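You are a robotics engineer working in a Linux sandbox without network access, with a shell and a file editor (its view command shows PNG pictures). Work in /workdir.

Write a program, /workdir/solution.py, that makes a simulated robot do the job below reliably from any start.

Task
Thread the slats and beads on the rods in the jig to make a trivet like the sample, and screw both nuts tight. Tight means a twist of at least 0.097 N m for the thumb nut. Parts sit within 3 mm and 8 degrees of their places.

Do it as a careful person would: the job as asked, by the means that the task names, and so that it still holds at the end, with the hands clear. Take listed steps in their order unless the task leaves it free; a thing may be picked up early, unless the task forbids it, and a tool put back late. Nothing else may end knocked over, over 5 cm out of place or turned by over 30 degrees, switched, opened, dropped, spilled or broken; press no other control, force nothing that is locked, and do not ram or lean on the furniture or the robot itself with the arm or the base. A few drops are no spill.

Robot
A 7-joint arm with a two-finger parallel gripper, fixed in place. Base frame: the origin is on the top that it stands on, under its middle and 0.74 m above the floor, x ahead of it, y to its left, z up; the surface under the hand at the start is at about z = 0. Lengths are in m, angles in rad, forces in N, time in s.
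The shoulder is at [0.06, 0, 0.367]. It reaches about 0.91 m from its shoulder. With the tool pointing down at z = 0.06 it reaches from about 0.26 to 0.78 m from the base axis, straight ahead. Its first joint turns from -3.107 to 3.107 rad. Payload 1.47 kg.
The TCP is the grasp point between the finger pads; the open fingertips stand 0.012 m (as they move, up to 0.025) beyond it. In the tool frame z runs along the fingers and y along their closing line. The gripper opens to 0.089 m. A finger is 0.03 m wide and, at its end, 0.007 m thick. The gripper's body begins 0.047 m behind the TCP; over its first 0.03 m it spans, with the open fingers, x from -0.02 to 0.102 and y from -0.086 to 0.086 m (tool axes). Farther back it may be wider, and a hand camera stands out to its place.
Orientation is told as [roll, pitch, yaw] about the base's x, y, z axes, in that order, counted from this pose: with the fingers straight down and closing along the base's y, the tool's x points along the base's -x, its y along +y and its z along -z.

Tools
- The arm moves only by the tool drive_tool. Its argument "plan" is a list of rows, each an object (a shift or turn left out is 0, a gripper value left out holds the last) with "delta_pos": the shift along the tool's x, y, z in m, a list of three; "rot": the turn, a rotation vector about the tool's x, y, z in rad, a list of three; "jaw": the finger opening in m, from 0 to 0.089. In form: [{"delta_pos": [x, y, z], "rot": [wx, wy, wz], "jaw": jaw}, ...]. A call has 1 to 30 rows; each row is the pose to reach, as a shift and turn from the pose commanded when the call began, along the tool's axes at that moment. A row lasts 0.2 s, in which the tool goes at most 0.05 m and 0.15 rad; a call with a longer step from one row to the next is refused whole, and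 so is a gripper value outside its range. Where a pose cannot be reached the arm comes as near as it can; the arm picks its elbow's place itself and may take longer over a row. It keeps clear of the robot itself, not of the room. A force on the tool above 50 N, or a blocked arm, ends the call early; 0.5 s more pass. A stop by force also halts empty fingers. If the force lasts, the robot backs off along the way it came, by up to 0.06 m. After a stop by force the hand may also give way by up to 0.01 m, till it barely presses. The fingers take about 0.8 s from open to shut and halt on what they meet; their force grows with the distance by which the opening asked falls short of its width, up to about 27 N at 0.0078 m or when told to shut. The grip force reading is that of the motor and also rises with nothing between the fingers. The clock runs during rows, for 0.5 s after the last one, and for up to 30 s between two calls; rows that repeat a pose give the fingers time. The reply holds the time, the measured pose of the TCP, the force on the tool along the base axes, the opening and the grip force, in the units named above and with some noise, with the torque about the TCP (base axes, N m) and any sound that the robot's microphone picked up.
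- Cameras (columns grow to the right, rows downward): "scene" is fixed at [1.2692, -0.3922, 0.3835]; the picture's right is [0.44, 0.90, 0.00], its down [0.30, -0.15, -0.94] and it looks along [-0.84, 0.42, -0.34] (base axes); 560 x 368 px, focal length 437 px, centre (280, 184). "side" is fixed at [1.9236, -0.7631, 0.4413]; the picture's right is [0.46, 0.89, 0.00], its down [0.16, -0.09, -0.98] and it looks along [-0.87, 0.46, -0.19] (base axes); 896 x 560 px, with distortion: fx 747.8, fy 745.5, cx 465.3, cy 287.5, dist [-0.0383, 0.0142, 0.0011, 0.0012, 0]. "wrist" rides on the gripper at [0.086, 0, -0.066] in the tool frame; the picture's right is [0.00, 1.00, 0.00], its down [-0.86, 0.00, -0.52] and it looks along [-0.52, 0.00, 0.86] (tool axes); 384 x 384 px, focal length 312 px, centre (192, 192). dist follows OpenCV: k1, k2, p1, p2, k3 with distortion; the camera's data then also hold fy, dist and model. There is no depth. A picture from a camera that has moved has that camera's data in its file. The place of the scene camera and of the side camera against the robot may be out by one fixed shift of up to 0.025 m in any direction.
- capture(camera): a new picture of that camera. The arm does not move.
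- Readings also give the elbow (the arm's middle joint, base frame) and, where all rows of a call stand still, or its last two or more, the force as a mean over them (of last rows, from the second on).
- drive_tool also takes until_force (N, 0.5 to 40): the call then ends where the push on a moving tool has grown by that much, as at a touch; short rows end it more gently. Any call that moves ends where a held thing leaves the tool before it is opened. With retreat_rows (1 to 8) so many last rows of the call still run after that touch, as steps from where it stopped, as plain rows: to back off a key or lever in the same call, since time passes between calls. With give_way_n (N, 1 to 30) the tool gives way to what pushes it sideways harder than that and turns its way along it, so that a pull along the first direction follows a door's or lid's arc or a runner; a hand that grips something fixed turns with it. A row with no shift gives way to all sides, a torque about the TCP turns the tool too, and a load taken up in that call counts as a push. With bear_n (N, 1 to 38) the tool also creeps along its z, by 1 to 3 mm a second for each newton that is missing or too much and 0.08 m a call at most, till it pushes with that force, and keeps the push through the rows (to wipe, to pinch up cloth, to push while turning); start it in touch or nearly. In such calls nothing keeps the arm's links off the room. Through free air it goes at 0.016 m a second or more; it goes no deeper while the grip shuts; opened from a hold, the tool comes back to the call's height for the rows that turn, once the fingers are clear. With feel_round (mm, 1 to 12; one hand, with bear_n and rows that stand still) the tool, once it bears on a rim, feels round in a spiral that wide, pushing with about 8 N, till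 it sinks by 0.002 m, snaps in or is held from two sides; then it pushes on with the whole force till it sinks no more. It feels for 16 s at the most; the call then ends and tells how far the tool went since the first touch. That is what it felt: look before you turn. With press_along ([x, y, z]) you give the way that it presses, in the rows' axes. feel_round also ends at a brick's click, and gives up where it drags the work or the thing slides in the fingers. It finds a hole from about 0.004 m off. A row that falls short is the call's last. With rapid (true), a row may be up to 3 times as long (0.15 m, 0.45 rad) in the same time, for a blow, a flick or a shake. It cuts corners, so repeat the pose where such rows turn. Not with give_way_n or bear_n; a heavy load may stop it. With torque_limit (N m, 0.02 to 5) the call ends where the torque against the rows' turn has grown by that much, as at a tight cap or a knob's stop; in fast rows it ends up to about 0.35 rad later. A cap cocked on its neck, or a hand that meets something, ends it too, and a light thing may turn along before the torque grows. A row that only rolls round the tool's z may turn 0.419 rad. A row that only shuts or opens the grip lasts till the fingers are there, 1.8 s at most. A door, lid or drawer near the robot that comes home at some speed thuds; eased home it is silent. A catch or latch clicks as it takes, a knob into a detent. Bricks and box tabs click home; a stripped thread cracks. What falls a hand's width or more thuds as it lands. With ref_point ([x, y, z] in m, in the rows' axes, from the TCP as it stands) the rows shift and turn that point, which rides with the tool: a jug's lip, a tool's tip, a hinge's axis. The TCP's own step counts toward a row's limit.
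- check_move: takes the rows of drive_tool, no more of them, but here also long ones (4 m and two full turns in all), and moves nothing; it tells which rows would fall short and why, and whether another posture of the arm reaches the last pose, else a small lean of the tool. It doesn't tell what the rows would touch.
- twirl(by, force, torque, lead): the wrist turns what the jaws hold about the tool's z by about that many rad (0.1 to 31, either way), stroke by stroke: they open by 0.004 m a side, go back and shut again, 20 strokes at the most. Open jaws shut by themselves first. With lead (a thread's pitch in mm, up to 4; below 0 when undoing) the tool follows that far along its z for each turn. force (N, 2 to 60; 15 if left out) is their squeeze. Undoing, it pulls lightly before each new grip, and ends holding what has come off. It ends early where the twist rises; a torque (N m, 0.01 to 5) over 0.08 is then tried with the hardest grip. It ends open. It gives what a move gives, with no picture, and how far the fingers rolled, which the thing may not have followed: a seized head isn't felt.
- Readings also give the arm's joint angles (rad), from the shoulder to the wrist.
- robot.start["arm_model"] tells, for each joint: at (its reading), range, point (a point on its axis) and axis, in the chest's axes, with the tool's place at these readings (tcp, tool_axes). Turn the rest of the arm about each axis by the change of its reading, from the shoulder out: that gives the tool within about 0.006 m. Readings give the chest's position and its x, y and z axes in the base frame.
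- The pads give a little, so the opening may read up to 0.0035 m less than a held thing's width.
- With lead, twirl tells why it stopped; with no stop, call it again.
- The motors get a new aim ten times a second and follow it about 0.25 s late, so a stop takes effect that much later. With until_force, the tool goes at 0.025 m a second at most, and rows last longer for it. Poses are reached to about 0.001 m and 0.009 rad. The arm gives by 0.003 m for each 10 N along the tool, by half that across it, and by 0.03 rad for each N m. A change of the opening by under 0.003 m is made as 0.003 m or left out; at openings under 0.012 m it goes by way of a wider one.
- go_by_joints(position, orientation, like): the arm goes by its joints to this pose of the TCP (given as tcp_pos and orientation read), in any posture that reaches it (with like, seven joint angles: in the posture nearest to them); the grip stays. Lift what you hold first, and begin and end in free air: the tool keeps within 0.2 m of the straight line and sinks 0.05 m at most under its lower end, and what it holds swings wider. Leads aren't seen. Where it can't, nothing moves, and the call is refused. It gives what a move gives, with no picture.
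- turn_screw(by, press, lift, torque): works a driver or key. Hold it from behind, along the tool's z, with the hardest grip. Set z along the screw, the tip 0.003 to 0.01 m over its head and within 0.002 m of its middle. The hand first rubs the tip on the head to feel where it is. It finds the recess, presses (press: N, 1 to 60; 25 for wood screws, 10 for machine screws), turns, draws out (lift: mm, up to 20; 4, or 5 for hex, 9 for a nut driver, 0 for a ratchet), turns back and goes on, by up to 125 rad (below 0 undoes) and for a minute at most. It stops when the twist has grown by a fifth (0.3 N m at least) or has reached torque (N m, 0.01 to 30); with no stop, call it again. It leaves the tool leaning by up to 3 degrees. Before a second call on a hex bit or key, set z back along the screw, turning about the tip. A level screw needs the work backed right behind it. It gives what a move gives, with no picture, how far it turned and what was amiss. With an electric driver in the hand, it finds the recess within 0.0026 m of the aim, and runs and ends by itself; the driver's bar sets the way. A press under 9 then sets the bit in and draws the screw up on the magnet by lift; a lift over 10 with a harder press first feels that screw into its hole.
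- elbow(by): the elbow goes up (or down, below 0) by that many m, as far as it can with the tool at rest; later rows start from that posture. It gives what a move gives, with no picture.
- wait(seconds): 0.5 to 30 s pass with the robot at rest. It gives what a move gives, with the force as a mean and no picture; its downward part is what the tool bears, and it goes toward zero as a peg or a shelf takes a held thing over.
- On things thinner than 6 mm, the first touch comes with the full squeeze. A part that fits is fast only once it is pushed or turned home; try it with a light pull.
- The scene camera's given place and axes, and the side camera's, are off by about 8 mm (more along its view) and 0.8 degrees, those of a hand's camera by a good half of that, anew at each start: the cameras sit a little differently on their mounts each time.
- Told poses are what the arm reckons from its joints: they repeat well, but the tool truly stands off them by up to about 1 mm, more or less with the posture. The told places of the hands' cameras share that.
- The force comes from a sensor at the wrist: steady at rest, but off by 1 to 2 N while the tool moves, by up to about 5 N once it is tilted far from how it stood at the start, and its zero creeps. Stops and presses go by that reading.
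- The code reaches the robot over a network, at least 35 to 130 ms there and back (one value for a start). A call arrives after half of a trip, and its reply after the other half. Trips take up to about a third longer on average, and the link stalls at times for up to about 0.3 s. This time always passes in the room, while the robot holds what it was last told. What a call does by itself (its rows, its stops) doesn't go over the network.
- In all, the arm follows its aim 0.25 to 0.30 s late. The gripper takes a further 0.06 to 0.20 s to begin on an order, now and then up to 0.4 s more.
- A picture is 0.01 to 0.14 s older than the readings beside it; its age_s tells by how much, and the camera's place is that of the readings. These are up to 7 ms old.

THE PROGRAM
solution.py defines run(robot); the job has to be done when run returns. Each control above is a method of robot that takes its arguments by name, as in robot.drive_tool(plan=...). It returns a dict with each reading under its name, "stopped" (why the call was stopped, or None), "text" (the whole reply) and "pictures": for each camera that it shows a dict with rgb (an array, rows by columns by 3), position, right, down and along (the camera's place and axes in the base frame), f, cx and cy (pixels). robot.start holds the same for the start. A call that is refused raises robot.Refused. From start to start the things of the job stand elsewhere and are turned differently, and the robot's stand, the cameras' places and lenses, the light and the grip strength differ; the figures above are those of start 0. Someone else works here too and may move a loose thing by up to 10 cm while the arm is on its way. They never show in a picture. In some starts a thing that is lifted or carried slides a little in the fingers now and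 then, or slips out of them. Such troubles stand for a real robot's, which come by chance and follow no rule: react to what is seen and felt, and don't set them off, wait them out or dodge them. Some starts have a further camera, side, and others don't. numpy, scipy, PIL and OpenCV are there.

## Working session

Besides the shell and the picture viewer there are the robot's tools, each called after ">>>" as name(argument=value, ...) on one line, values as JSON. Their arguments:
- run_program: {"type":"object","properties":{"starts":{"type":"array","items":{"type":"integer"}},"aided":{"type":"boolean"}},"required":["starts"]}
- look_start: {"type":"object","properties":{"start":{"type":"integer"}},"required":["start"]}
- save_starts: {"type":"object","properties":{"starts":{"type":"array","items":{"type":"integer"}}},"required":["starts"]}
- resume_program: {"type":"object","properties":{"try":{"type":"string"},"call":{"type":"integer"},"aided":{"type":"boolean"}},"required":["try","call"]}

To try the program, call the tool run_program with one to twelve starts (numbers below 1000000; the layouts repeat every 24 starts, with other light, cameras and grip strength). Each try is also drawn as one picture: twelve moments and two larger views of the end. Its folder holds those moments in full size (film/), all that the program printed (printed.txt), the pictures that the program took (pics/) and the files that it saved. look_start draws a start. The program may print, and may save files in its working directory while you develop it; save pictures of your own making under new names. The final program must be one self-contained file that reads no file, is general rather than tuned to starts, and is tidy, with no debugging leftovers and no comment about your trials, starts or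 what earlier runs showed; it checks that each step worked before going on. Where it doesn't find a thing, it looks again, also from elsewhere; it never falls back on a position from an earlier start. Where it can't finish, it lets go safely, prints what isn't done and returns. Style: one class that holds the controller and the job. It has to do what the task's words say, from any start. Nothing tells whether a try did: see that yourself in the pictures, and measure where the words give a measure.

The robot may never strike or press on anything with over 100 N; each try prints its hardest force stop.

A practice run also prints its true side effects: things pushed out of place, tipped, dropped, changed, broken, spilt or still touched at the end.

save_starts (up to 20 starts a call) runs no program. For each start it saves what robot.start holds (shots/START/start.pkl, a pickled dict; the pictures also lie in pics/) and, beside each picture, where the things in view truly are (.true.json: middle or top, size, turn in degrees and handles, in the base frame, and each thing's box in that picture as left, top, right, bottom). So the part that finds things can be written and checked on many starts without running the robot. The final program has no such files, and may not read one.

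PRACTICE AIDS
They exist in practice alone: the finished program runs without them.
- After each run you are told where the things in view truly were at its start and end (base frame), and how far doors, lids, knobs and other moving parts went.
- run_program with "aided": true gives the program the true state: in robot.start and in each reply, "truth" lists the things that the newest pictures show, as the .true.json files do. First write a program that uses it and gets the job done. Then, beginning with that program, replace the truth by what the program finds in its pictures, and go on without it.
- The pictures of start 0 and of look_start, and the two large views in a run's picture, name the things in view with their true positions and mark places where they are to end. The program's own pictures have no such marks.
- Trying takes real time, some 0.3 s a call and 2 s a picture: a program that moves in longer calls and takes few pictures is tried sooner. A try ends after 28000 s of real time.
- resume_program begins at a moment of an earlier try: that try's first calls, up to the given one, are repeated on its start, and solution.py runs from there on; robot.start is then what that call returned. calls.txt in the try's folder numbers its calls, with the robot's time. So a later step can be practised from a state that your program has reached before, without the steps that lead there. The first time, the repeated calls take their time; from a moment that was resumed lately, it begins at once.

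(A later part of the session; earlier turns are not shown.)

```bash
cd /workdir/dev; python3 summ.py '021_*' | grep -v 'tighten 0.1[4-9]\|carry False\|drive stopped.*left the tool' | cut -c1-150
```

```text
== 021_start26 The trivet is built and both nuts are tight. | refused 0 stock 7 putdown 5 calls 1098
   #65 INJECT aside bead [532.1 28.8 222.7]
   #66 TEXT heard: thud
   #236 INJECT lateral dark [579.4 -65.4 219.1]
   #237 TEXT heard: thud
   #250 seen_seated(dark, [579.5 -72.2 0. ], 0.0667) -> False
   #255 felt_seated(dark, [579.5 -72.2 0. ], 0.0667) -> False
   #298 INJECT carry dark [691.5 78.5 72.8]
   #412 measure(pale[ 653.1 -259.5 9.9] y19 t7 m0.88 h0.95 v4, [3]) -> False TRUE pale slat [ 727. -245. 8.] y-161 t0
   #463 INJECT aside pale [ 561.1 -171.5 222.2]
   #540 INJECT aside bead [ 530.8 -172.1 222.5]
   #968 drive stopped at [628.7 -72.9 204.5] aim [628.05 -72.68 201.3 ] F [-0.6 0.1 1.2] guard row 5
   #969 TEXT the tool went since the first touch: [-0.0003, -0.0006, -0.0049]
   #969 feel_for_hole() -> True [628.4 -73.5 199.5] chest axes: [[1.0, 0.0, 0.0001], [0.0, 1.0, 0.0], [-0.0001, 0.0, 1.0]]
== 021_start27 The trivet is built and both nuts are tight. | refused 0 stock 7 putdown 4 calls 1148
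   #68 INJECT aside nut [569.7 102.4 58.7]
   #162 INJECT lateral pale [479.5 -40.2 219.2]
   #163 TEXT heard: thud
   #178 seen_seated(pale, [480.3 -22.2 0. ], 0.0391) -> False
   #183 felt_seated(pale, [480.3 -22.2 0. ], 0.0391) -> False
   #352 INJECT lateral bead [431.5 -77.8 220.3]
   #353 TEXT heard: thud
   #358 drive stopped at [432.1 -22.4 199.3] aim [431.68 -22.59 197.38] F [0.6 0.9 0.2] guard row 6
   #368 seen_seated(bead, [432.2 -22.1 0. ], 0.0541) -> False
   #375 felt_seated(bead, [432.2 -22.1 0. ], 0.0541) -> False
   #451 pick(bead[ 560.1 -148.3 6.3] y0 t0 m0.86 h1.63 v5) -> False gap 28.0 held None
   #710 drive stopped at [500.3 -22.1 165.3] aim [500.32 -22.26 164.9 ] F [0.7 1.2 0.3] guard row 2
   #710 INJECT deck bead [500.3 -22.1 165.3]
   #731 TEXT stopped in row 1: the arm was blocked (arm near the robot's body); the commanded pose is now the measured one
   #731 drive stopped at [ 82. -199.6 286.6] aim [ 82.07 -199.41 74.51] F [ 0.4 1.1 -0.6] stopped in row 1: the arm was blocked (arm near the robot's 
   #731 pick(bead[ 81.6 -195.1 6.3] y0 t0 m0.90 h1.13 v2) -> False gap 28.4 held None
== 021_start29 The trivet is built and both nuts are tight. | refused 0 stock 10 putdown 3 calls 1126
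   #66 measure(bead[ 438.5 -136.4 6.3] y0 t0 m0.89 h0.97 v12, [3]) -> False TRUE black bead [ 466. -180. 6.] y155 t0
   #157 INJECT aside pale [531.6 27.5 223. ]
   #158 TEXT heard: thud
   #249 TEXT stopped in row 9: the held thing left the tool; the commanded pose is now the measured one
   #290 INJECT carry bead [ 555.6 -183.7 73.2]
   #378 INJECT aside bead [ 576.7 -174. 221.9]
   #379 TEXT heard: thud
   #489 INJECT aside bead [ 479.7 -171.3 222.9]
   #608 INJECT carry bead [462.5 111.4 73.3]
   #740 TEXT stopped in row 5: the held thing left the tool; the commanded pose is now the measured one
   #864 drive stopped at [530.2 -72.7 202. ] aim [530.1 -72.59 199.73] F [-1.1 0.2 0.8] guard row 6
== 021_start31 The trivet is built and both nuts are tight. | refused 0 stock 4 putdown 1 calls 978
   #226 INJECT aside bead [ 431.3 -121.5 222.4]
   #227 TEXT heard: thud
   #324 INJECT lateral pale [480.9 -24.2 218.7]
   #401 INJECT lateral dark [480.4 -13.7 218.8]
   #402 TEXT heard: thud
   #417 seen_seated(dark, [480.2 -22. 0. ], 0.1219) -> False
   #422 felt_seated(dark, [480.2 -22. 0. ], 0.1219) -> False
   #487 list_strays() -> None
   #502 INJECT aside dark [480.9 77.9 222.1]
   #550 drive stopped at [481. -22.1 201.7] aim [480.7 -21.96 198.94] F [-0.4 -0.5 0.4] guard row 6
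   #558 drive stopped at [480.9 -22.2 201.4] aim [481.12 -22.1 198.53] F [-0.5 -0.5 0.3] guard row 6
   #563 drive stopped at [483.6 -22.3 203.8] aim [482.82 -21.98 199.09] F [-0.6 -0.5 1.3] guard row 6
   #694 INJECT tip nut [432.2 -22. 208.4]
   #700 drive stopped at [433.2 -21.6 210.8] aim [431.09 -21.66 205.44] F [-2.6 -0.6 15.9] None
   #701 drive stopped at [433. -21.8 211. ] aim [433.2 -21.6 201.3] F [-0.6 -0.7 1.9] guard row 3
   #702 TEXT stopped in row 2: the held thing left the tool; the commanded pose is now the measured one
== 021_start36 The trivet is built and both nuts are tight. | refused 0 stock 6 putdown 5 calls 1073
   #81 drive stopped at [ 440.1 -257.1 199.3] aim [ 439.61 -257.1 197.6 ] F [ 0.2 0.2 -0.3] guard row 6
   #89 drive stopped at [ 436.9 -254. 201.5] aim [ 437.23 -253.9 193.67] F [0.3 0. 0.3] guard row 4
   #97 drive stopped at [ 439.7 -257.5 199.3] aim [ 440.08 -257.3 196.57] F [ 0.2 0. -0.5] guard row 6
   #102 drive stopped at [ 435.9 -253.1 201.5] aim [ 435.6 -253.11 194.3 ] F [ 0.4 -0.3 0.2] guard row 4
   #205 INJECT lateral bead [ 495.9 -320.7 216.9]
   #206 TEXT heard: thud
   #213 drive stopped at [ 500.3 -316.6 199. ] aim [ 500.19 -316.31 196.33] F [ 0.5 -0.2 0.4] guard row 6
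   #222 seen_seated(bead, [ 499.9 -317. 0. ], 0.0541) -> False
   #229 felt_seated(bead, [ 499.9 -317. 0. ], 0.0541) -> False
   #300 INJECT carry dark [ 556.6 -222. 73.4]
   #449 INJECT carry pale [ 396.5 -477.2 72.9]
   #522 INJECT aside bead [ 361.4 -320. 223.1]
   #523 TEXT heard: thud
   #669 check_held() -> False bead[ 0.1 0. 21.9] y-146 t0 m0.81 h1.61 v5
   #720 INJECT deck bead [ 479.9 -297. 165.3]
   #944 drive stopped at [ 501. -317.6 201.1] aim [ 500.33 -317.38 198.9 ] F [0.2 0.5 0.8] guard row 5
   #945 TEXT the tool went since the first touch: [0.0012, 0.0005, -0.0007]
   #945 feel_for_hole() -> True [ 501.8 -317.3 196.5] chest axes: [[1.0, 0.0, 0.0001], [0.0, 1.0, -0.0001], [-0.0001, 0.0001, 1.0]]
== 021_start37 The trivet is built and both nuts are tight. | refused 0 stock 8 putdown 5 calls 1107
   #94 INJECT lateral bead [577.3 27. 220.1]
   #95 TEXT heard: thud
   #99 drive stopped at [577. -23.1 198.9] aim [576.65 -22.41 197.7 ] F [-0.7 -0.1 0.9] guard row 6
   #108 seen_seated(bead, [577.4 -22.4 0. ], 0.0265) -> False
   #116 felt_seated(bead, [577.4 -22.4 0. ], 0.0265) -> False
   #211 TEXT stopped in row 16: the held thing left the tool; the commanded pose is now the measured one
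   #261 drive stopped at [549.4 -22.1 192.9] aim [548.51 -22.31 132.15] F [0.1 0.2 0.2] guard row 3
   #403 TEXT stopped in row 12: the held thing left the tool; the commanded pose is now the measured one
   #580 INJECT aside dark [529.6 77.3 222.6]
   #581 TEXT heard: thud
   #733 TEXT stopped in row 5: the held thing left the tool; the commanded pose is now the measured one
   #733 screw([481.4 -22.1 0. ]) -> False
   #957 TEXT stopped in row 12: the held thing left the tool; the commanded pose is now the measured one
   #957 screw([577.4 -22.4 0. ]) -> False
   #1001 drive stopped at [578.2 -22.8 199.5] aim [578.1 -22.41 198.2 ] F [-0.1 -1.2 0.8] guard row 5
   #1002 TEXT the tool went since the first touch: [-0.0003, -0.0006, -0.0005]
   #1002 feel_for_hole() -> True [579. -23.4 196.6] chest axes: [[1.0, 0.0, 0.0001], [0.0, 1.0, 0.0], [-0.0001, 0.0, 1.0]]Traceback (most recent call last):
  File "/workdir/dev/summ.py", line 7, in <module>
    print('==',os.path.basename(d),open(d+'/printed.txt').read().strip()[-200:],'| refused',sum('REFUSED' in l for l in L),'stock',sum('take_stock' in l for l in L),'putdown',sum('put_down' in l for l in L),'calls',re.findall(r'#(\d+)',' '.join(L))[-1])
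                                                                                                                                                                                                                       ~~~~~~~~~~~~~~~~~~~~~~~~~~~~~~~~~^^^^
IndexError: list index out of range
```

```bash
cd /workdir; ls; ls runs | tail -30; wc -l src/*.py
```

```text
__pycache__
dev
pics
runs
shots
solution.py
src
start0
view
018_start11
018_start17
018_start2
018_start21
018_start23
018_start4
019_start17
019_start21
019_start23
019_start24
019_start26
019_start30
019_start32
019_start34
019_start40
019_start42
019_start43
019_start46
020_start25
020_start44
021_start26
021_start27
021_start29
021_start31
021_start36
021_start37
021_start38
021_start39
021_start40
021_start46
  138 src/a_head.py
  190 src/b_motion.py
  295 src/c_vision.py
  309 src/d_survey.py
  193 src/e_plan.py
  160 src/f_handle.py
  220 src/g_build.py
    4 src/z_run.py
 1509 total
```

```bash
cd /workdir; cat src/a_head.py src/b_motion.py
```

```text
"""Build a trivet: thread beads and slats on the jig's two rods and screw on the nuts.

All measuring is done with the wrist camera, whose mount is first calibrated on
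the beads. Each part is measured from close by, gripped, checked in the hand and
lowered on its rod under a force guard. Parts that lie awkwardly are first set
down upright on a clear spot. Units are m, rad and N, in the base frame.
"""
from itertools import product
from types import SimpleNamespace as Record

import cv2
import numpy as np
from scipy import ndimage
from scipy.optimize import least_squares
from scipy.spatial import KDTree
from scipy.spatial.transform import Rotation

UP = np.array([0.0, 0.0, 1.0])
CIRCLE = np.array([[np.cos(angle), np.sin(angle), 0] for angle in np.arange(24) * np.pi / 12])
QUARTER_TURNS = Rotation.create_group("O").as_matrix()

# The robot.
SHOULDER = np.array([0.06, 0.0, 0.0])
WRIST = (0.2468, 0.0761)  # the wrist's centre: behind the TCP and beside the tool's axis
REACH = (0.15, 0.6485)  # from the shoulder to the wrist's centre
MAST = -0.95  # the first joint's angle at which the upper arm leans back toward the mast
ZERO_ORIENTATION = np.diag([-1.0, 1.0, -1.0])
CAMERA_PLACE = np.array([0.0865, 0.0, -0.0661])
CAMERA_TILT = np.arcsin(0.517)
CAMERA_AXES = Rotation.from_euler("zy", [np.pi / 2, -CAMERA_TILT]).as_matrix()
TIP = 0.025  # nearly shut fingertips, beyond the TCP
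WIDE = 0.089
HAND_BOXES = np.array([  # lower and upper corners in tool axes
    [[-0.024, -0.052, -0.075], [0.036, 0.052, -0.047]],
    [[-0.038, -0.060, -0.150], [0.038, 0.060, -0.075]],
    [[-0.055, -0.020, -0.120], [-0.030, 0.020, -0.075]],
    [[0.068, -0.015, -0.088], [0.105, 0.015, -0.052]],
    [[0.030, -0.008, -0.125], [0.080, 0.008, -0.075]],
    [[-0.045, -0.045, -0.300], [0.045, 0.045, -0.150]]])
PLATE = np.array([[-0.14, -0.13, 0.06], [0.14, 0.25, 0.10]])

# The kit. Round parts are given by their outline: (radius, height from the middle).
SLAT = np.array([0.153, 0.016, 0.015])
PROFILE = {
    "bead": [(0.0050, -0.0063), (0.0062, -0.0050), (0.0069, -0.0015), (0.0069, 0.0015),
             (0.0062, 0.0050), (0.0050, 0.0063)],
    "nut": [(0.0075, -0.0086), (0.0075, 0.0025), (0.0063, 0.0058), (0.003, 0.008), (0.001, 0.0086)]}
HEIGHT = {"bead": 0.0126, "nut": 0.0172, "pale": SLAT[2], "dark": SLAT[2]}
WIDTH = {"bead": 0.014, "nut": 0.015, "pale": SLAT[1], "dark": SLAT[1]}
JIG = np.array([0.200, 0.070, 0.022])
FIRST_SLAT_TOP = 0.0265
ROD_OFFSET = 0.048
HOLE_RADIUS = 0.0030
ROD_RADIUS = 0.002
ROD_TOP = 0.174
THREAD_PITCH = 0.0008
TIGHT = 0.097  # N m
NUT_GRIP = 0.020  # the TCP stands this far above the middle of a nut that it turns
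STROKE = 5.2  # the wrist's turn between two grips on a nut
SAMPLE_TOP = 0.189  # height of the sample's top slat
SAMPLE_BOXES = np.array([[[-0.091, -0.031, 0], [0.091, 0.031, 0.041]],
                         [[-0.078, -0.010, 0], [0.078, 0.010, 0.211]]])
ORDER = ("pale", "dark", "pale", "dark", "pale")  # the sample's slats, each on two beads
BOARD_TOP = 0.012  # the peg board
RAIL_TOP = 0.010  # the rack
BEND = 0.12  # a slanting way to or from the table turns upright at this height
CRUISE = 0.26  # above this height the hand is clear of everything
LOW = 0.045  # parts are carried at this height where nothing is in the way


def turn(vector):
    """Rotation matrix of a rotation vector."""
    return cv2.Rodrigues(np.asarray(vector, float))[0]


def turn_vector(matrix):
    return Rotation.from_matrix(matrix).as_rotvec()


def wrap(angle):
    return (angle + np.pi) % (2 * np.pi) - np.pi


def bearing(vector):
    return np.arctan2(vector[1], vector[0])


def norm(vector):
    return np.linalg.norm(vector, axis=-1)


def hand(heading, pitch=0.0, roll=0.0):
    """Tool axes with the camera toward heading; pitch swings the fingertips that way."""
    return (turn(heading * UP) @ turn([roll, 0, 0]) @ turn([0, -pitch, 0])
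            @ np.diag([1.0, -1.0, -1.0]))


def lattice(low, high, step):
    """Points that fill a box, its corners included."""
    axes = [np.linspace(a, b, int(np.ceil((b - a) / step)) + 1) for a, b in zip(low, high)]
    return np.stack(np.meshgrid(*axes, indexing="ij"), -1).reshape(-1, 3)


def probe(image, pixels, method=cv2.INTER_LINEAR):
    """Values of an image at a two-dimensional array of pixel places; 0 outside."""
    pixels = np.asarray(pixels, np.float32)
    return cv2.remap(np.asarray(image, np.float32), pixels[..., 0], pixels[..., 1], method)


class TrivetMaker:
    """Controller and job. A part is a record of its kind, middle c and axes R."""

    def __init__(self, robot):
        self.robot = robot
        self.arm = {key: np.array(value) for key, value in robot.start["arm_model"].items()}
        self.chest = np.array(robot.start["chest position"])
        self.read(robot.start)
        self.aim = (self.p, self.R)  # the pose last commanded
        self.exit_way = UP  # the clear way up from there
        self.mount = np.zeros(6)  # the camera's shift and turn on its mount
        self.offsets = np.zeros(6)  # told camera places against the tool's: in base and tool axes
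        self.table_colour = None
        self.wood_hue = 0.58
        self.jig = None
        self.sample = None
        self.rods = []
        self.scenery = np.zeros((0, 3))
        self.free_table = np.zeros((0, 3))
        self.loose = []
        self.wanted = {"bead": 2 * len(ORDER), "nut": 2, "pale": ORDER.count("pale"),
                       "dark": ORDER.count("dark")}
        self.failures = []  # places where a pick went wrong
        self.barred = []  # poses that the arm could not get to
        self.searches = 0
        self.held = None  # the part in the fingers, in tool axes
        self.deck = FIRST_SLAT_TOP  # height of the stack's top slat
        self.stack = [self.deck, self.deck]  # height reached on each rod

    # ------------------------------------------------------------------ motion

    def read(self, reply):
        self.p = np.array(reply["tcp_pos"])
        self.R = Rotation.from_euler("xyz", reply["orientation"]).as_matrix() @ ZERO_ORIENTATION
        self.joints = np.array(reply["joint angles"])
        self.gap = reply["finger_gap"]
        self.force = np.array(reply["ft_force"])
        self.reply = reply
        return reply

    def forward(self, joints):
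        """Tool pose, joint axes and points on them for these joint angles."""
        R, shift, axes, points = np.eye(3), self.chest, [], []
        for axis, point, angle in zip(self.arm["axis"], self.arm["point"], joints - self.arm["at"]):
            axes.append(R @ axis)
            points.append(R @ point + shift)
            R = R @ turn(axis * angle)
            shift = points[-1] - R @ point
        return R @ self.arm["tcp"] + shift, R @ self.arm["tool_axes"].T, np.array(axes), np.array(points)

    def stretch(self, p, R):
        """Distance from the shoulder to the wrist's centre, for one or more places of the tool."""
        x, y, z = ((SHOULDER + self.chest - p) @ R).T
        return np.hypot(np.hypot(x, y) - WRIST[1], z + WRIST[0])

    def within_reach(self, p, R):
        stretch = self.stretch(p, R)
        return REACH[0] < stretch.min() and stretch.max() < REACH[1]

    def posture(self, p, R):
        """Joint angles for a pose with the elbow up, or None where it is out of reach."""
        low, high = self.arm["range"].T + [[0.03], [-0.03]]
        low[3], low[6], high[6] = 0.47, low[6] + 0.15, high[6] - 0.15
        azimuth = bearing(p - SHOULDER)
        joints = np.array([azimuth, 0.3, 0, 1.7, 0, 1.1, wrap(azimuth - bearing(R[:, 0]))])
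        for _ in range(30):
            at, axes_now, axes, points = self.forward(joints)
            error = np.r_[p - at, 0.3 * cv2.Rodrigues(R @ axes_now.T)[0][:, 0]]
            if norm(error) < 3e-4:
                return joints
            jacobian = np.vstack([np.cross(axes, at - points).T, 0.3 * axes.T])
            jacobian[:, 2] = 0
            step = jacobian.T @ np.linalg.solve(jacobian @ jacobian.T + 1e-4 * np.eye(6), error)
            joints = np.clip(joints + step * min(1, 0.4 / abs(step).max()), low, high)
        return None

    def rows(self, poses):
        p0, R0 = self.aim
        return [{"delta_pos": (R0.T @ (p - p0)).tolist(), "rot": turn_vector(R0.T @ R).tolist()}
                for p, R in poses]

    def drive(self, waypoints, jaw=None, step=0.04, **guard):
        """Go straight from waypoint to waypoint. False if the arm stopped or fell short."""
        poses, (p0, R0) = [], self.aim
        for p, R in waypoints:
            spin = turn_vector(R0.T @ R)
            count = int(max(1, np.ceil(norm(p - p0) / step), np.ceil(norm(spin) / 0.14)))
            poses += [(p0 + (p - p0) * t, R0 @ turn(spin * t))
                      for t in np.arange(1, count + 1) / count]
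            p0, R0 = p, R
        if not guard:
            poses.append(poses[-1])
        for first in range(0, len(poses), 30):
            batch = poses[first:first + 30]
            plan = self.rows(batch)
            if jaw is not None:
                plan[0]["jaw"] = jaw
            reply = self.read(self.robot.drive_tool(plan=plan, **guard))
            self.aim = batch[-1]
            if (reply["stopped"] or norm(self.p - self.aim[0]) > 0.005
                    or norm(turn_vector(self.R.T @ self.aim[1])) > 0.04):
                self.aim = (self.p, self.R)
                return False
        return True

    def go(self, p, R=None, **options):
        return self.drive([(p, self.aim[1] if R is None else R)], **options)

    def set_jaw(self, opening):
        self.read(self.robot.drive_tool(plan=[{"jaw": opening}] * 2))

    def settle(self, p, R, tolerance=0.0005, **guard):
        """Go to a pose and take out the error that the joints' friction leaves."""
        self.go(p, R, **guard)
        for _ in range(3):
            error = p - self.p
            if norm(error[:2]) < tolerance:
                break
            self.go(self.aim[0] + 0.7 * error)

    def underside(self, R):
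        """Height of the lowest point of the hand and its load, counted from the TCP."""
        points = self.corners(0.03)
        if self.held:
            points = np.vstack([points, self.surface(self.held)])
        return (points @ R.T)[:, 2].min()

    def way_out(self, p, R, exit_way):
        """The way from p to cruising height, first along exit_way: its bend and its end."""
        bend = p + exit_way * max(0, BEND - p[2]) / exit_way[2]
        return bend, np.r_[bend[:2], max(bend[2], CRUISE - self.underside(R))]

    def stretched(self, p, R):
        """The place moved outward till the upper arm no longer leans back, and the joints there."""
        for shift in np.arange(10) * 0.025:
            place = p + shift * turn(bearing(p - SHOULDER) * UP)[:, 0]
            joints = self.posture(place, R)
            if joints is not None and joints[1] > -0.2:
                return place, joints
        return p, self.posture(p, R)

    def swing(self, p, R):
        """Go by the joints to a pose in free air, with the elbow on top and clear of the mast."""
        place, joints = p, self.posture(p, R)
        if joints is None:
            return False
        way = np.linspace(self.joints, joints, 12)
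        if ((way[:, 1] < -0.25) & (abs(way[:, 0] - MAST) < 0.8)).any():
            if self.joints[1] < -0.25:
                self.go(self.stretched(*self.aim)[0])
            place, joints = self.stretched(p, R)
        orientation = Rotation.from_matrix(R @ ZERO_ORIENTATION.T).as_euler("xyz")
        try:
            reply = self.read(self.robot.go_by_joints(
                position=place.tolist(), orientation=orientation.tolist(), like=joints.tolist()))
        except self.robot.Refused:
            way = [self.forward(angles)[:2] for angles in np.linspace(self.joints, joints, 7)[1:-1]]
            height = max(self.p[2], p[2])
            return self.drive([(np.r_[at[:2], height], axes) for at, axes in way] + [(place, R), (p, R)])
        if reply["stopped"] or norm(self.p - place) > 0.005:
            self.aim = (self.p, self.R)
            return False
        self.aim = (place, R)
        return norm(p - place) < 0.002 or self.go(p)

    def rise(self):
        """Leave the table the way the hand came."""
        p, R = self.aim
        bend, top = self.way_out(p, R, self.exit_way)
        risen = norm(top - p) < 0.002 or self.drive([(bend, R), (top, R)])
        if risen:
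            self.exit_way = UP
        return risen

    def travel(self, p, R, exit_way=UP, jaw=None):
        """Rise, cross over at cruising height and come down to a pose, at last against exit_way."""
        bend, top = self.way_out(p, R, exit_way)
        if not self.rise():
            return False
        if self.swing(top, R):
            if jaw is not None and abs(jaw - self.gap) > 0.002:
                self.set_jaw(jaw)
            self.exit_way = exit_way
            if norm(top - p) < 0.002 or self.drive([(bend, R), (p, R)]):
                return True
        if not self.reply["stopped"]:
            self.barred.append((p, R))
        return False

    def low_way(self, p, R):
        """Poses from here to a pose that keep the held part as low as the things between allow."""
        ends = [self.posture(*self.aim), self.posture(p, R)]
        if any(joints is None for joints in ends):
            return []
        count = int(max(norm((p - self.p)[:2]) / 0.018, abs(ends[1] - ends[0]).max() / 0.11)) + 2
        poses = [self.forward(joints)[:2] for joints in np.linspace(*ends, count)]
        points, levels = self.obstacles(), []
        for at, axes in poses:
            for level in np.linspace(LOW, CRUISE, 8):
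                if self.passes(np.r_[at[:2], level - self.underside(axes)], axes, points):
                    break
            levels.append(level)
        first, last = (at[2] + self.underside(axes) for at, axes in (poses[0], poses[-1]))
        levels = np.r_[first, ndimage.maximum_filter1d(levels, 5), last]
        levels = np.minimum(np.maximum.accumulate(levels), np.maximum.accumulate(levels[::-1])[::-1])
        return [(np.r_[at[:2], level - self.underside(axes)], axes)
                for (at, axes), level in zip(poses, levels[1:])] + [(p, R)]

    def carry(self, p, R, exit_way=UP):
        """Bring the held part to a pose, keeping it low so that it comes to no harm if it slips."""
        if self.exit_way[2] < 1 and not self.go(self.way_out(*self.aim, self.exit_way)[0]):
            return False
        self.exit_way = UP
        way = self.low_way(self.way_out(p, R, exit_way)[0] if exit_way[2] < 1 else p, R)
        if way and self.drive(way):
            self.exit_way = exit_way
            return norm(way[-1][0] - p) < 0.002 or self.go(p)
        return self.holding() and self.travel(p, R, exit_way)
```

```bash
cd /workdir; cat src/c_vision.py
```

```text
    # ------------------------------------------------------------------ pictures

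    def look(self):
        """Take a wrist picture and return it as a view."""
        return self.view(self.robot.capture(camera="wrist")["pictures"]["wrist"])

    def view(self, picture):
        """A picture's tool pose and colour maps, the colours taken relative to the table's."""
        axes = np.column_stack([picture["right"], picture["down"], picture["along"]])
        R = Rotation.from_matrix(axes @ CAMERA_AXES.T).as_matrix()
        p = picture["position"] - R @ (CAMERA_PLACE + self.offsets[3:]) - self.offsets[:3]
        colour = np.log(cv2.GaussianBlur(picture["rgb"].astype(np.float32), (0, 0), 0.7) + 4)
        if self.table_colour is None:
            lit = colour[colour.mean(-1) > np.log(50)]
            blue = lit[:, 2] - lit[:, 0]
            self.table_colour = np.median(lit[abs(blue - np.percentile(blue, 75)) < 0.06], 0)
        colour -= self.table_colour
        warm = colour[..., 0] - colour[..., 2]
        view = Record(p=p, R=R, reading=self.p, f=picture["f"], gap=self.gap,
                      centre=np.array([picture["cx"], picture["cy"]]) - 0.5,
                      root=np.exp(colour / 2), light=np.exp(colour.mean(-1)), warm=warm,
                      hue=(colour[..., 1] - colour[..., 2]) / np.maximum(warm, 0.2))
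        view.clear = self.unhidden(view)
        return view

    def camera(self, view, mount=None):
        mount = self.mount if mount is None else mount
        return view.p + view.R @ (CAMERA_PLACE + mount[:3]), view.R @ CAMERA_AXES @ turn(mount[3:])

    def project(self, view, points, mount=None):
        place, axes = self.camera(view, mount)
        seen = (points - place) @ axes
        return view.f * seen[..., :2] / np.maximum(seen[..., 2:], 1e-3) + view.centre

    def ray(self, view, pixel):
        return self.camera(view)[1] @ np.r_[(pixel - view.centre) / view.f, 1]

    def on_level(self, view, pixel, z):
        place, ray = self.camera(view)[0], self.ray(view, pixel)
        return place + ray * (z - place[2]) / ray[2]

    @staticmethod
    def finger_boxes(gap):
        """Boxes round the fingers in tool axes, the two fingertips first."""
        tip = np.sqrt(0.055 ** 2 - (gap / 2 - 0.009) ** 2) - 0.030
        boxes = []
        for thickness, back, front in ((0.007, 0.040, 0), (0.012, 0.040, 0.012),
                                       (0.022, 0.055, 0.034), (0.040, 0.095, 0.050)):
            for side in (-1, 1):
                inner, outer = side * gap / 2, side * (gap / 2 + thickness)
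                boxes.append([[-0.015, min(inner, outer), tip - back],
                              [0.015, max(inner, outer), tip - front]])
        return np.array(boxes)

    def unhidden(self, view):
        """Mask of the pixels that the fingers do not cover."""
        mask = np.ones(view.light.shape, np.uint8)
        for low, high in self.finger_boxes(view.gap):
            pixels = self.project(view, lattice(low, high, 1.0) @ view.R.T + view.p)
            cv2.fillConvexPoly(mask, cv2.convexHull(pixels.round().astype(np.int32)), 0)
        mask[[0, -1]] = mask[:, [0, -1]] = 0
        return cv2.erode(mask, np.ones((5, 5), np.uint8)) > 0

    def mask(self, view, kind):
        hue = view.hue - self.wood_hue
        if kind == "dark":
            return (view.warm > 0.36) & (hue < -0.085) & (view.light > 0.2)
        if kind == "pale":
            return (view.warm > 0.55) & (hue > 0.032)
        if kind == "nut":
            return (view.warm > 0.5) & (hue > 0.07)
        if kind == "wood":
            return (view.warm > 0.5) & (hue > -0.085) & (hue < 0.032)
        if kind == "table":
            return (view.warm < 0.16) & (view.light > 0.3)
        size = int(view.f * 0.03 / self.camera(view)[0][2]) | 1
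        around = cv2.morphologyEx(view.light, cv2.MORPH_CLOSE, np.ones((size, size), np.uint8))
        return (view.light < 0.66 * around) & (view.hue * view.warm < 0.55)

    # ------------------------------------------------------------------ finding parts

    @staticmethod
    def shape(kind):
        """Corners of a part's outer shape in its own axes; z is along its holes."""
        if kind not in PROFILE:
            return lattice(-SLAT / 2, SLAT / 2, 1.0)
        return np.vstack([radius * CIRCLE + height * UP for radius, height in PROFILE[kind]])

    def surface(self, part):
        points = self.shape(part.kind) if part.kind in PROFILE else lattice(-SLAT / 2, SLAT / 2, 0.006)
        return points @ part.R.T + part.c

    def detect(self, view, kind):
        """Rough places of the parts of one kind in one view."""
        return self.detect_round(view, kind) if kind in PROFILE else self.detect_slats(view, kind)

    def detect_round(self, view, kind):
        mask = ndimage.binary_fill_holes(self.mask(view, kind)).astype(np.uint8)
        _, _, blobs, middles = cv2.connectedComponentsWithStats(mask)
        found = []
        for (_, _, width, height, area), middle in zip(blobs[1:], middles[1:]):
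            if area < 15 or not view.clear[int(middle[1]), int(middle[0])]:
                continue
            c = self.on_level(view, middle, HEIGHT[kind] / 2)
            outline = cv2.convexHull(self.project(view, c + self.shape(kind)).astype(np.float32))
            low, high = outline.min((0, 1)), outline.max((0, 1))
            if (0.5 < area / cv2.contourArea(outline) < 1.9
                    and (np.array([width, height]) < 1.5 * (high - low) + 1).all()
                    and low.min() > 2 and (high < np.array(mask.shape[::-1]) - 3).all()):
                found.append(Record(kind=kind, c=c, R=np.eye(3)))
        return found

    def detect_slats(self, view, kind, level=0.012):
        """Match a bar of a slat's size, at all angles, against the view laid flat."""
        middle = self.on_level(view, view.centre, level)
        steps = np.arange(-132, 133) * 0.0025
        plane = middle + np.stack([*np.meshgrid(steps, steps), np.zeros((265, 265))], -1)
        flat = probe(self.mask(view, kind), self.project(view, plane))
        x, y = np.meshgrid(steps[94:171], steps[94:171])
        angles, scores = np.arange(36) * np.pi / 36, []
        for angle in angles:
            along = abs(x * np.cos(angle) + y * np.sin(angle))
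            across = abs(y * np.cos(angle) - x * np.sin(angle))
            core = (along < 0.074) & (across < 0.005)
            sides = (along < 0.074) & (across > 0.019) & (across < 0.025)
            ends = (along > 0.085) & (along < 0.095) & (across < 0.005)
            bar = core / core.sum() - 0.7 * sides / sides.sum() - 0.5 * ends / ends.sum()
            scores.append(cv2.filter2D(flat, -1, bar.astype(np.float32), borderType=cv2.BORDER_CONSTANT))
        scores = np.array(scores)
        best, found = cv2.GaussianBlur(scores.max(0), (0, 0), 1), []
        while best.max() > 0.62:
            row, column = np.unravel_index(best.argmax(), best.shape)
            c, R = plane[row, column], turn(angles[scores[:, row, column].argmax()] * UP)
            found.append(Record(kind=kind, c=c - 0.004 * UP, R=R))
            best[(abs((plane - c) @ R)[..., :2] < [0.1, 0.014]).all(-1)] = 0
        return found

    def outline(self, view, part, size=SLAT, holes=False):
        """Points on a part's visible edges, in its own axes, and their normals in the picture.

        The third result is 1 for points on the silhouette, where the normals point outward.
        """
        if part.kind in PROFILE:
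            corners = self.shape(part.kind)
            pixels = self.project(view, corners @ part.R.T + part.c).astype(np.float32)
            ring = corners[cv2.convexHull(pixels, returnPoints=False)[:, 0]]
            edges = [(a, b, 0, 1) for a, b in zip(ring, np.roll(ring, -1, 0))]
        else:
            eye, edges = (self.camera(view)[0] - part.c) @ part.R, []
            for axis, *sides in product(range(3), (-1, 1), (-1, 1)):
                corner, along = np.roll([0, *sides], axis) * size / 2, np.eye(3)[axis] * size / 2
                faces_seen = (np.sign(corner) * eye > size / 2).sum()
                if faces_seen:
                    edges.append((corner - along, corner + along, 2.5, faces_seen == 1))
            for x in (-ROD_OFFSET, ROD_OFFSET) * holes:
                ring = HOLE_RADIUS * CIRCLE + [x, 0, np.sign(eye[2]) * (size[2] / 2 - 0.0008)]
                edges += [(a, b, 0, 0) for a, b in zip(ring, np.roll(ring, -1, 0))]
        starts, ends, margins, outer = map(np.array, zip(*edges))
        first, last = self.project(view, np.array([starts, ends]) @ part.R.T + part.c)
        lengths = np.maximum(norm(last - first), 1e-6)
        normals = (last - first)[:, ::-1] * [1, -1] / lengths[:, None]
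        normals[(normals * (first - self.project(view, part.c))).sum(1) < 0] *= -1
        counts = np.clip(lengths / 2, 1, 50).astype(int) * (lengths > 2 * margins)
        edge = np.repeat(np.arange(len(edges)), counts)
        share = (np.arange(len(edge)) - (np.cumsum(counts) - counts)[edge] + 0.5) / counts[edge]
        share += (1 - 2 * share) * (margins / lengths)[edge]
        return starts[edge] + share[:, None] * (ends - starts)[edge], normals[edge], outer[edge]

    @staticmethod
    def nearest_edges(view, pixels, normals, reach, dark_inside):
        """Offset in px and weight of the best edge along each normal, and which were in sight."""
        offsets = np.arange(-reach - 0.5, reach + 0.6, 0.25)
        lines = pixels[:, None] + normals[:, None] * offsets[:, None]
        sideways = normals[:, None, ::-1] * [0.7, -0.7]
        colours = sum(probe(view.root, lines + k * sideways, cv2.INTER_CUBIC) for k in (-1, 0, 1)) / 3
        change, offsets = colours[:, 4:] - colours[:, :-4], offsets[2:-2]
        strength = change.sum(-1) / 3 ** 0.5 if dark_inside else norm(change)
        best = (strength * np.exp(-0.5 * (offsets / reach) ** 2)).argmax(1)
        in_sight = probe(view.clear, lines).min(1) > 0.99
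        weight = np.clip(strength[np.arange(len(best)), best] / 0.03, 0, 1)
        return offsets[best], weight * in_sight * (best > 0) * (best < len(offsets) - 1), in_sight

    def fit(self, part, views, freedom, reaches=(5, 4, 3, 2, 2), **model):
        """Move a part's model till its edges lie on those in the views.

        freedom tells how far it may shift along and turn about its own axes; its silhouette
        may also swell by a little, as blur makes it. The result's support is the number of
        edge points that were found, its match their share.
        """
        part = Record(**vars(part))
        for reach in reaches:
            terms = []
            for view in views:
                own, normals, outer = self.outline(view, part, **model)
                if len(own):
                    points = own @ part.R.T + part.c
                    pixels = self.project(view, points)
                    moved = self.project(view, points + 1e-4 * part.R.T[:, None])
                    slope = ((moved - pixels) * normals).sum(-1).T / 1e-4
                    slope = np.c_[np.c_[slope, np.cross(own, slope)] * freedom, 0.15 * outer]
                    terms.append((slope, *self.nearest_edges(view, pixels, normals, reach, part.kind == "bead")))
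            if not terms:
                return Record(**{**vars(part), "support": 0, "match": 0})
            slopes, offsets, weights, in_sight = (np.concatenate(term) for term in zip(*terms))
            step = np.zeros(7)
            for _ in range(4):
                trust = weights / (1 + ((offsets - slopes @ step) / (0.3 * reach)) ** 2)
                step = np.linalg.solve((slopes.T * trust) @ slopes + np.eye(7), (slopes.T * trust) @ offsets)
            part.c = part.c + part.R @ (step[:3] * freedom[:3])
            part.R = part.R @ turn(step[3:6] * freedom[3:])
        part.support = (weights * np.exp(-0.5 * ((offsets - slopes @ step) / 0.6) ** 2)).sum()
        part.match = part.support / max(in_sight.sum(), 8)
        return part

    def gather(self, views, kind, sightings):
        """Group the sightings of one kind by place; each group lists (view, part)."""
        groups = []
        for view, parts in zip(views, sightings):
            for part in parts:
                for group in groups:
                    first = group[0][1]
                    if (norm(np.mean([seen.c for _, seen in group], 0) - part.c) < 0.022
                            and group[-1][0] is not view
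                            and (kind in PROFILE or abs(first.R[:, 0] @ part.R[:, 0]) > 0.97)):
                        group.append((view, part))
                        break
                else:
                    groups.append([(view, part)])
        return sorted(groups, key=len, reverse=True)

    def covers(self, view, corners, points):
        """Whether the convex body with these corners hides each point, or lies behind it."""
        hull = cv2.convexHull(self.project(view, corners).astype(np.float32))
        return [cv2.pointPolygonTest(hull, tuple(pixel.tolist()), False) >= 0
                for pixel in self.project(view, points)]

    def hole_contrast(self, part, views):
        """How clearly the views show holes where the part should have them."""
        places, rim = ([0], 0.0052) if part.kind in PROFILE else ([-ROD_OFFSET, ROD_OFFSET], 0.0062)
        contrasts, weights = [0], [1e-6]
        for view, x, side in product(views, places, (-1,) if part.kind == "nut" else (-1, 1)):
            middle = np.array([x, 0, side * HEIGHT[part.kind] / 2])
            eye = (self.camera(view)[0] - part.c) @ part.R - middle
            pixels = self.project(view, (middle + np.array([0.0013 * CIRCLE, rim * CIRCLE])) @ part.R.T + part.c)
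            if side * eye[2] > 0.35 * norm(eye) and probe(view.clear, pixels).min() > 0.99:
                inside, around = np.log(probe(view.root, pixels))
                contrasts.append(2 * np.median(norm(inside - np.median(around, 0))) / 3 ** 0.5)
                weights.append(side * eye[2] / norm(eye) ** 3)
        return np.average(contrasts, weights=weights)

    def attitude(self, part, views):
        """Fit a part as it may stand or lie, and return the best fit."""
        fit = self.round_attitude if part.kind in PROFILE else self.slat_attitude
        part = fit(part, sorted(views, key=lambda view: norm(self.camera(view)[0] - part.c))[:6])
        part.upright = abs(part.R[2, 2]) > 0.7
        return part

    def rested(self, part, R, supports):
        """The part with these axes, set on the support that is near its underside, if one is."""
        part = Record(**{**vars(part), "R": R})
        rises = np.array(supports) - self.surface(part)[:, 2].min()
        rise = rises[abs(rises).argmin()]
        part.c = part.c + rise * UP * (abs(rise) < 0.005 or rises[0] > 0)
        return part

    def round_attitude(self, part, views):
        supports = (0, BOARD_TOP, JIG[2], self.deck)
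        fits = [self.fit(self.rested(part, np.eye(3), supports), views, [0.01, 0.01, 0, 0, 0, 0])]
        for yaw in np.arange(12 if part.kind == "nut" else 6) * np.pi / 6:
            lying = self.rested(part, turn(yaw * UP) @ turn([0, np.pi / 2, 0]), supports)
            fits.append(self.fit(lying, views, [0, 0.01, 0.01, 0.3, 0, 0], (4, 2, 2)))
        for fit in fits:
            fit.holes = self.hole_contrast(fit, views)
        return max(fits, key=lambda fit: fit.match + 0.4 * min(fit.holes, 0.7) * (part.kind == "bead"))

    def slat_attitude(self, part, views):
        fits = [self.fit(Record(**{**vars(part), "R": self.face_up(part.R) @ turn([roll, 0, 0])}),
                         views, [0.01, 0.01, 0.01, 0.1, 0.1, 0.1]) for roll in (-0.25, 0, 0.25)]
        part = max(fits, key=lambda fit: fit.match)
        level = self.rested(part, turn(bearing(part.R[:, 0]) * UP), (0, RAIL_TOP, BOARD_TOP, JIG[2]))
        level = self.fit(level, views, [0.01, 0.01, 0, 0, 0, 0.1])
        if (part.c[2] < 0.009 or abs(part.R[2, 0]) < 0.035) and level.match > part.match - 0.12:
            part = level
        else:
            part = self.rested(part, self.face_up(part.R), (0,))
        part.holes = self.hole_contrast(part, views)
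        if part.holes < 0.35:
            part.R = part.R @ turn([np.pi / 2, 0, 0])
        return part

    @staticmethod
    def face_up(R):
        """A slat's axes turned about its length so that z is the normal of its upper face."""
        return max((R @ turn([quarter * np.pi / 2, 0, 0]) for quarter in range(4)), key=lambda R: R[2, 2])
```

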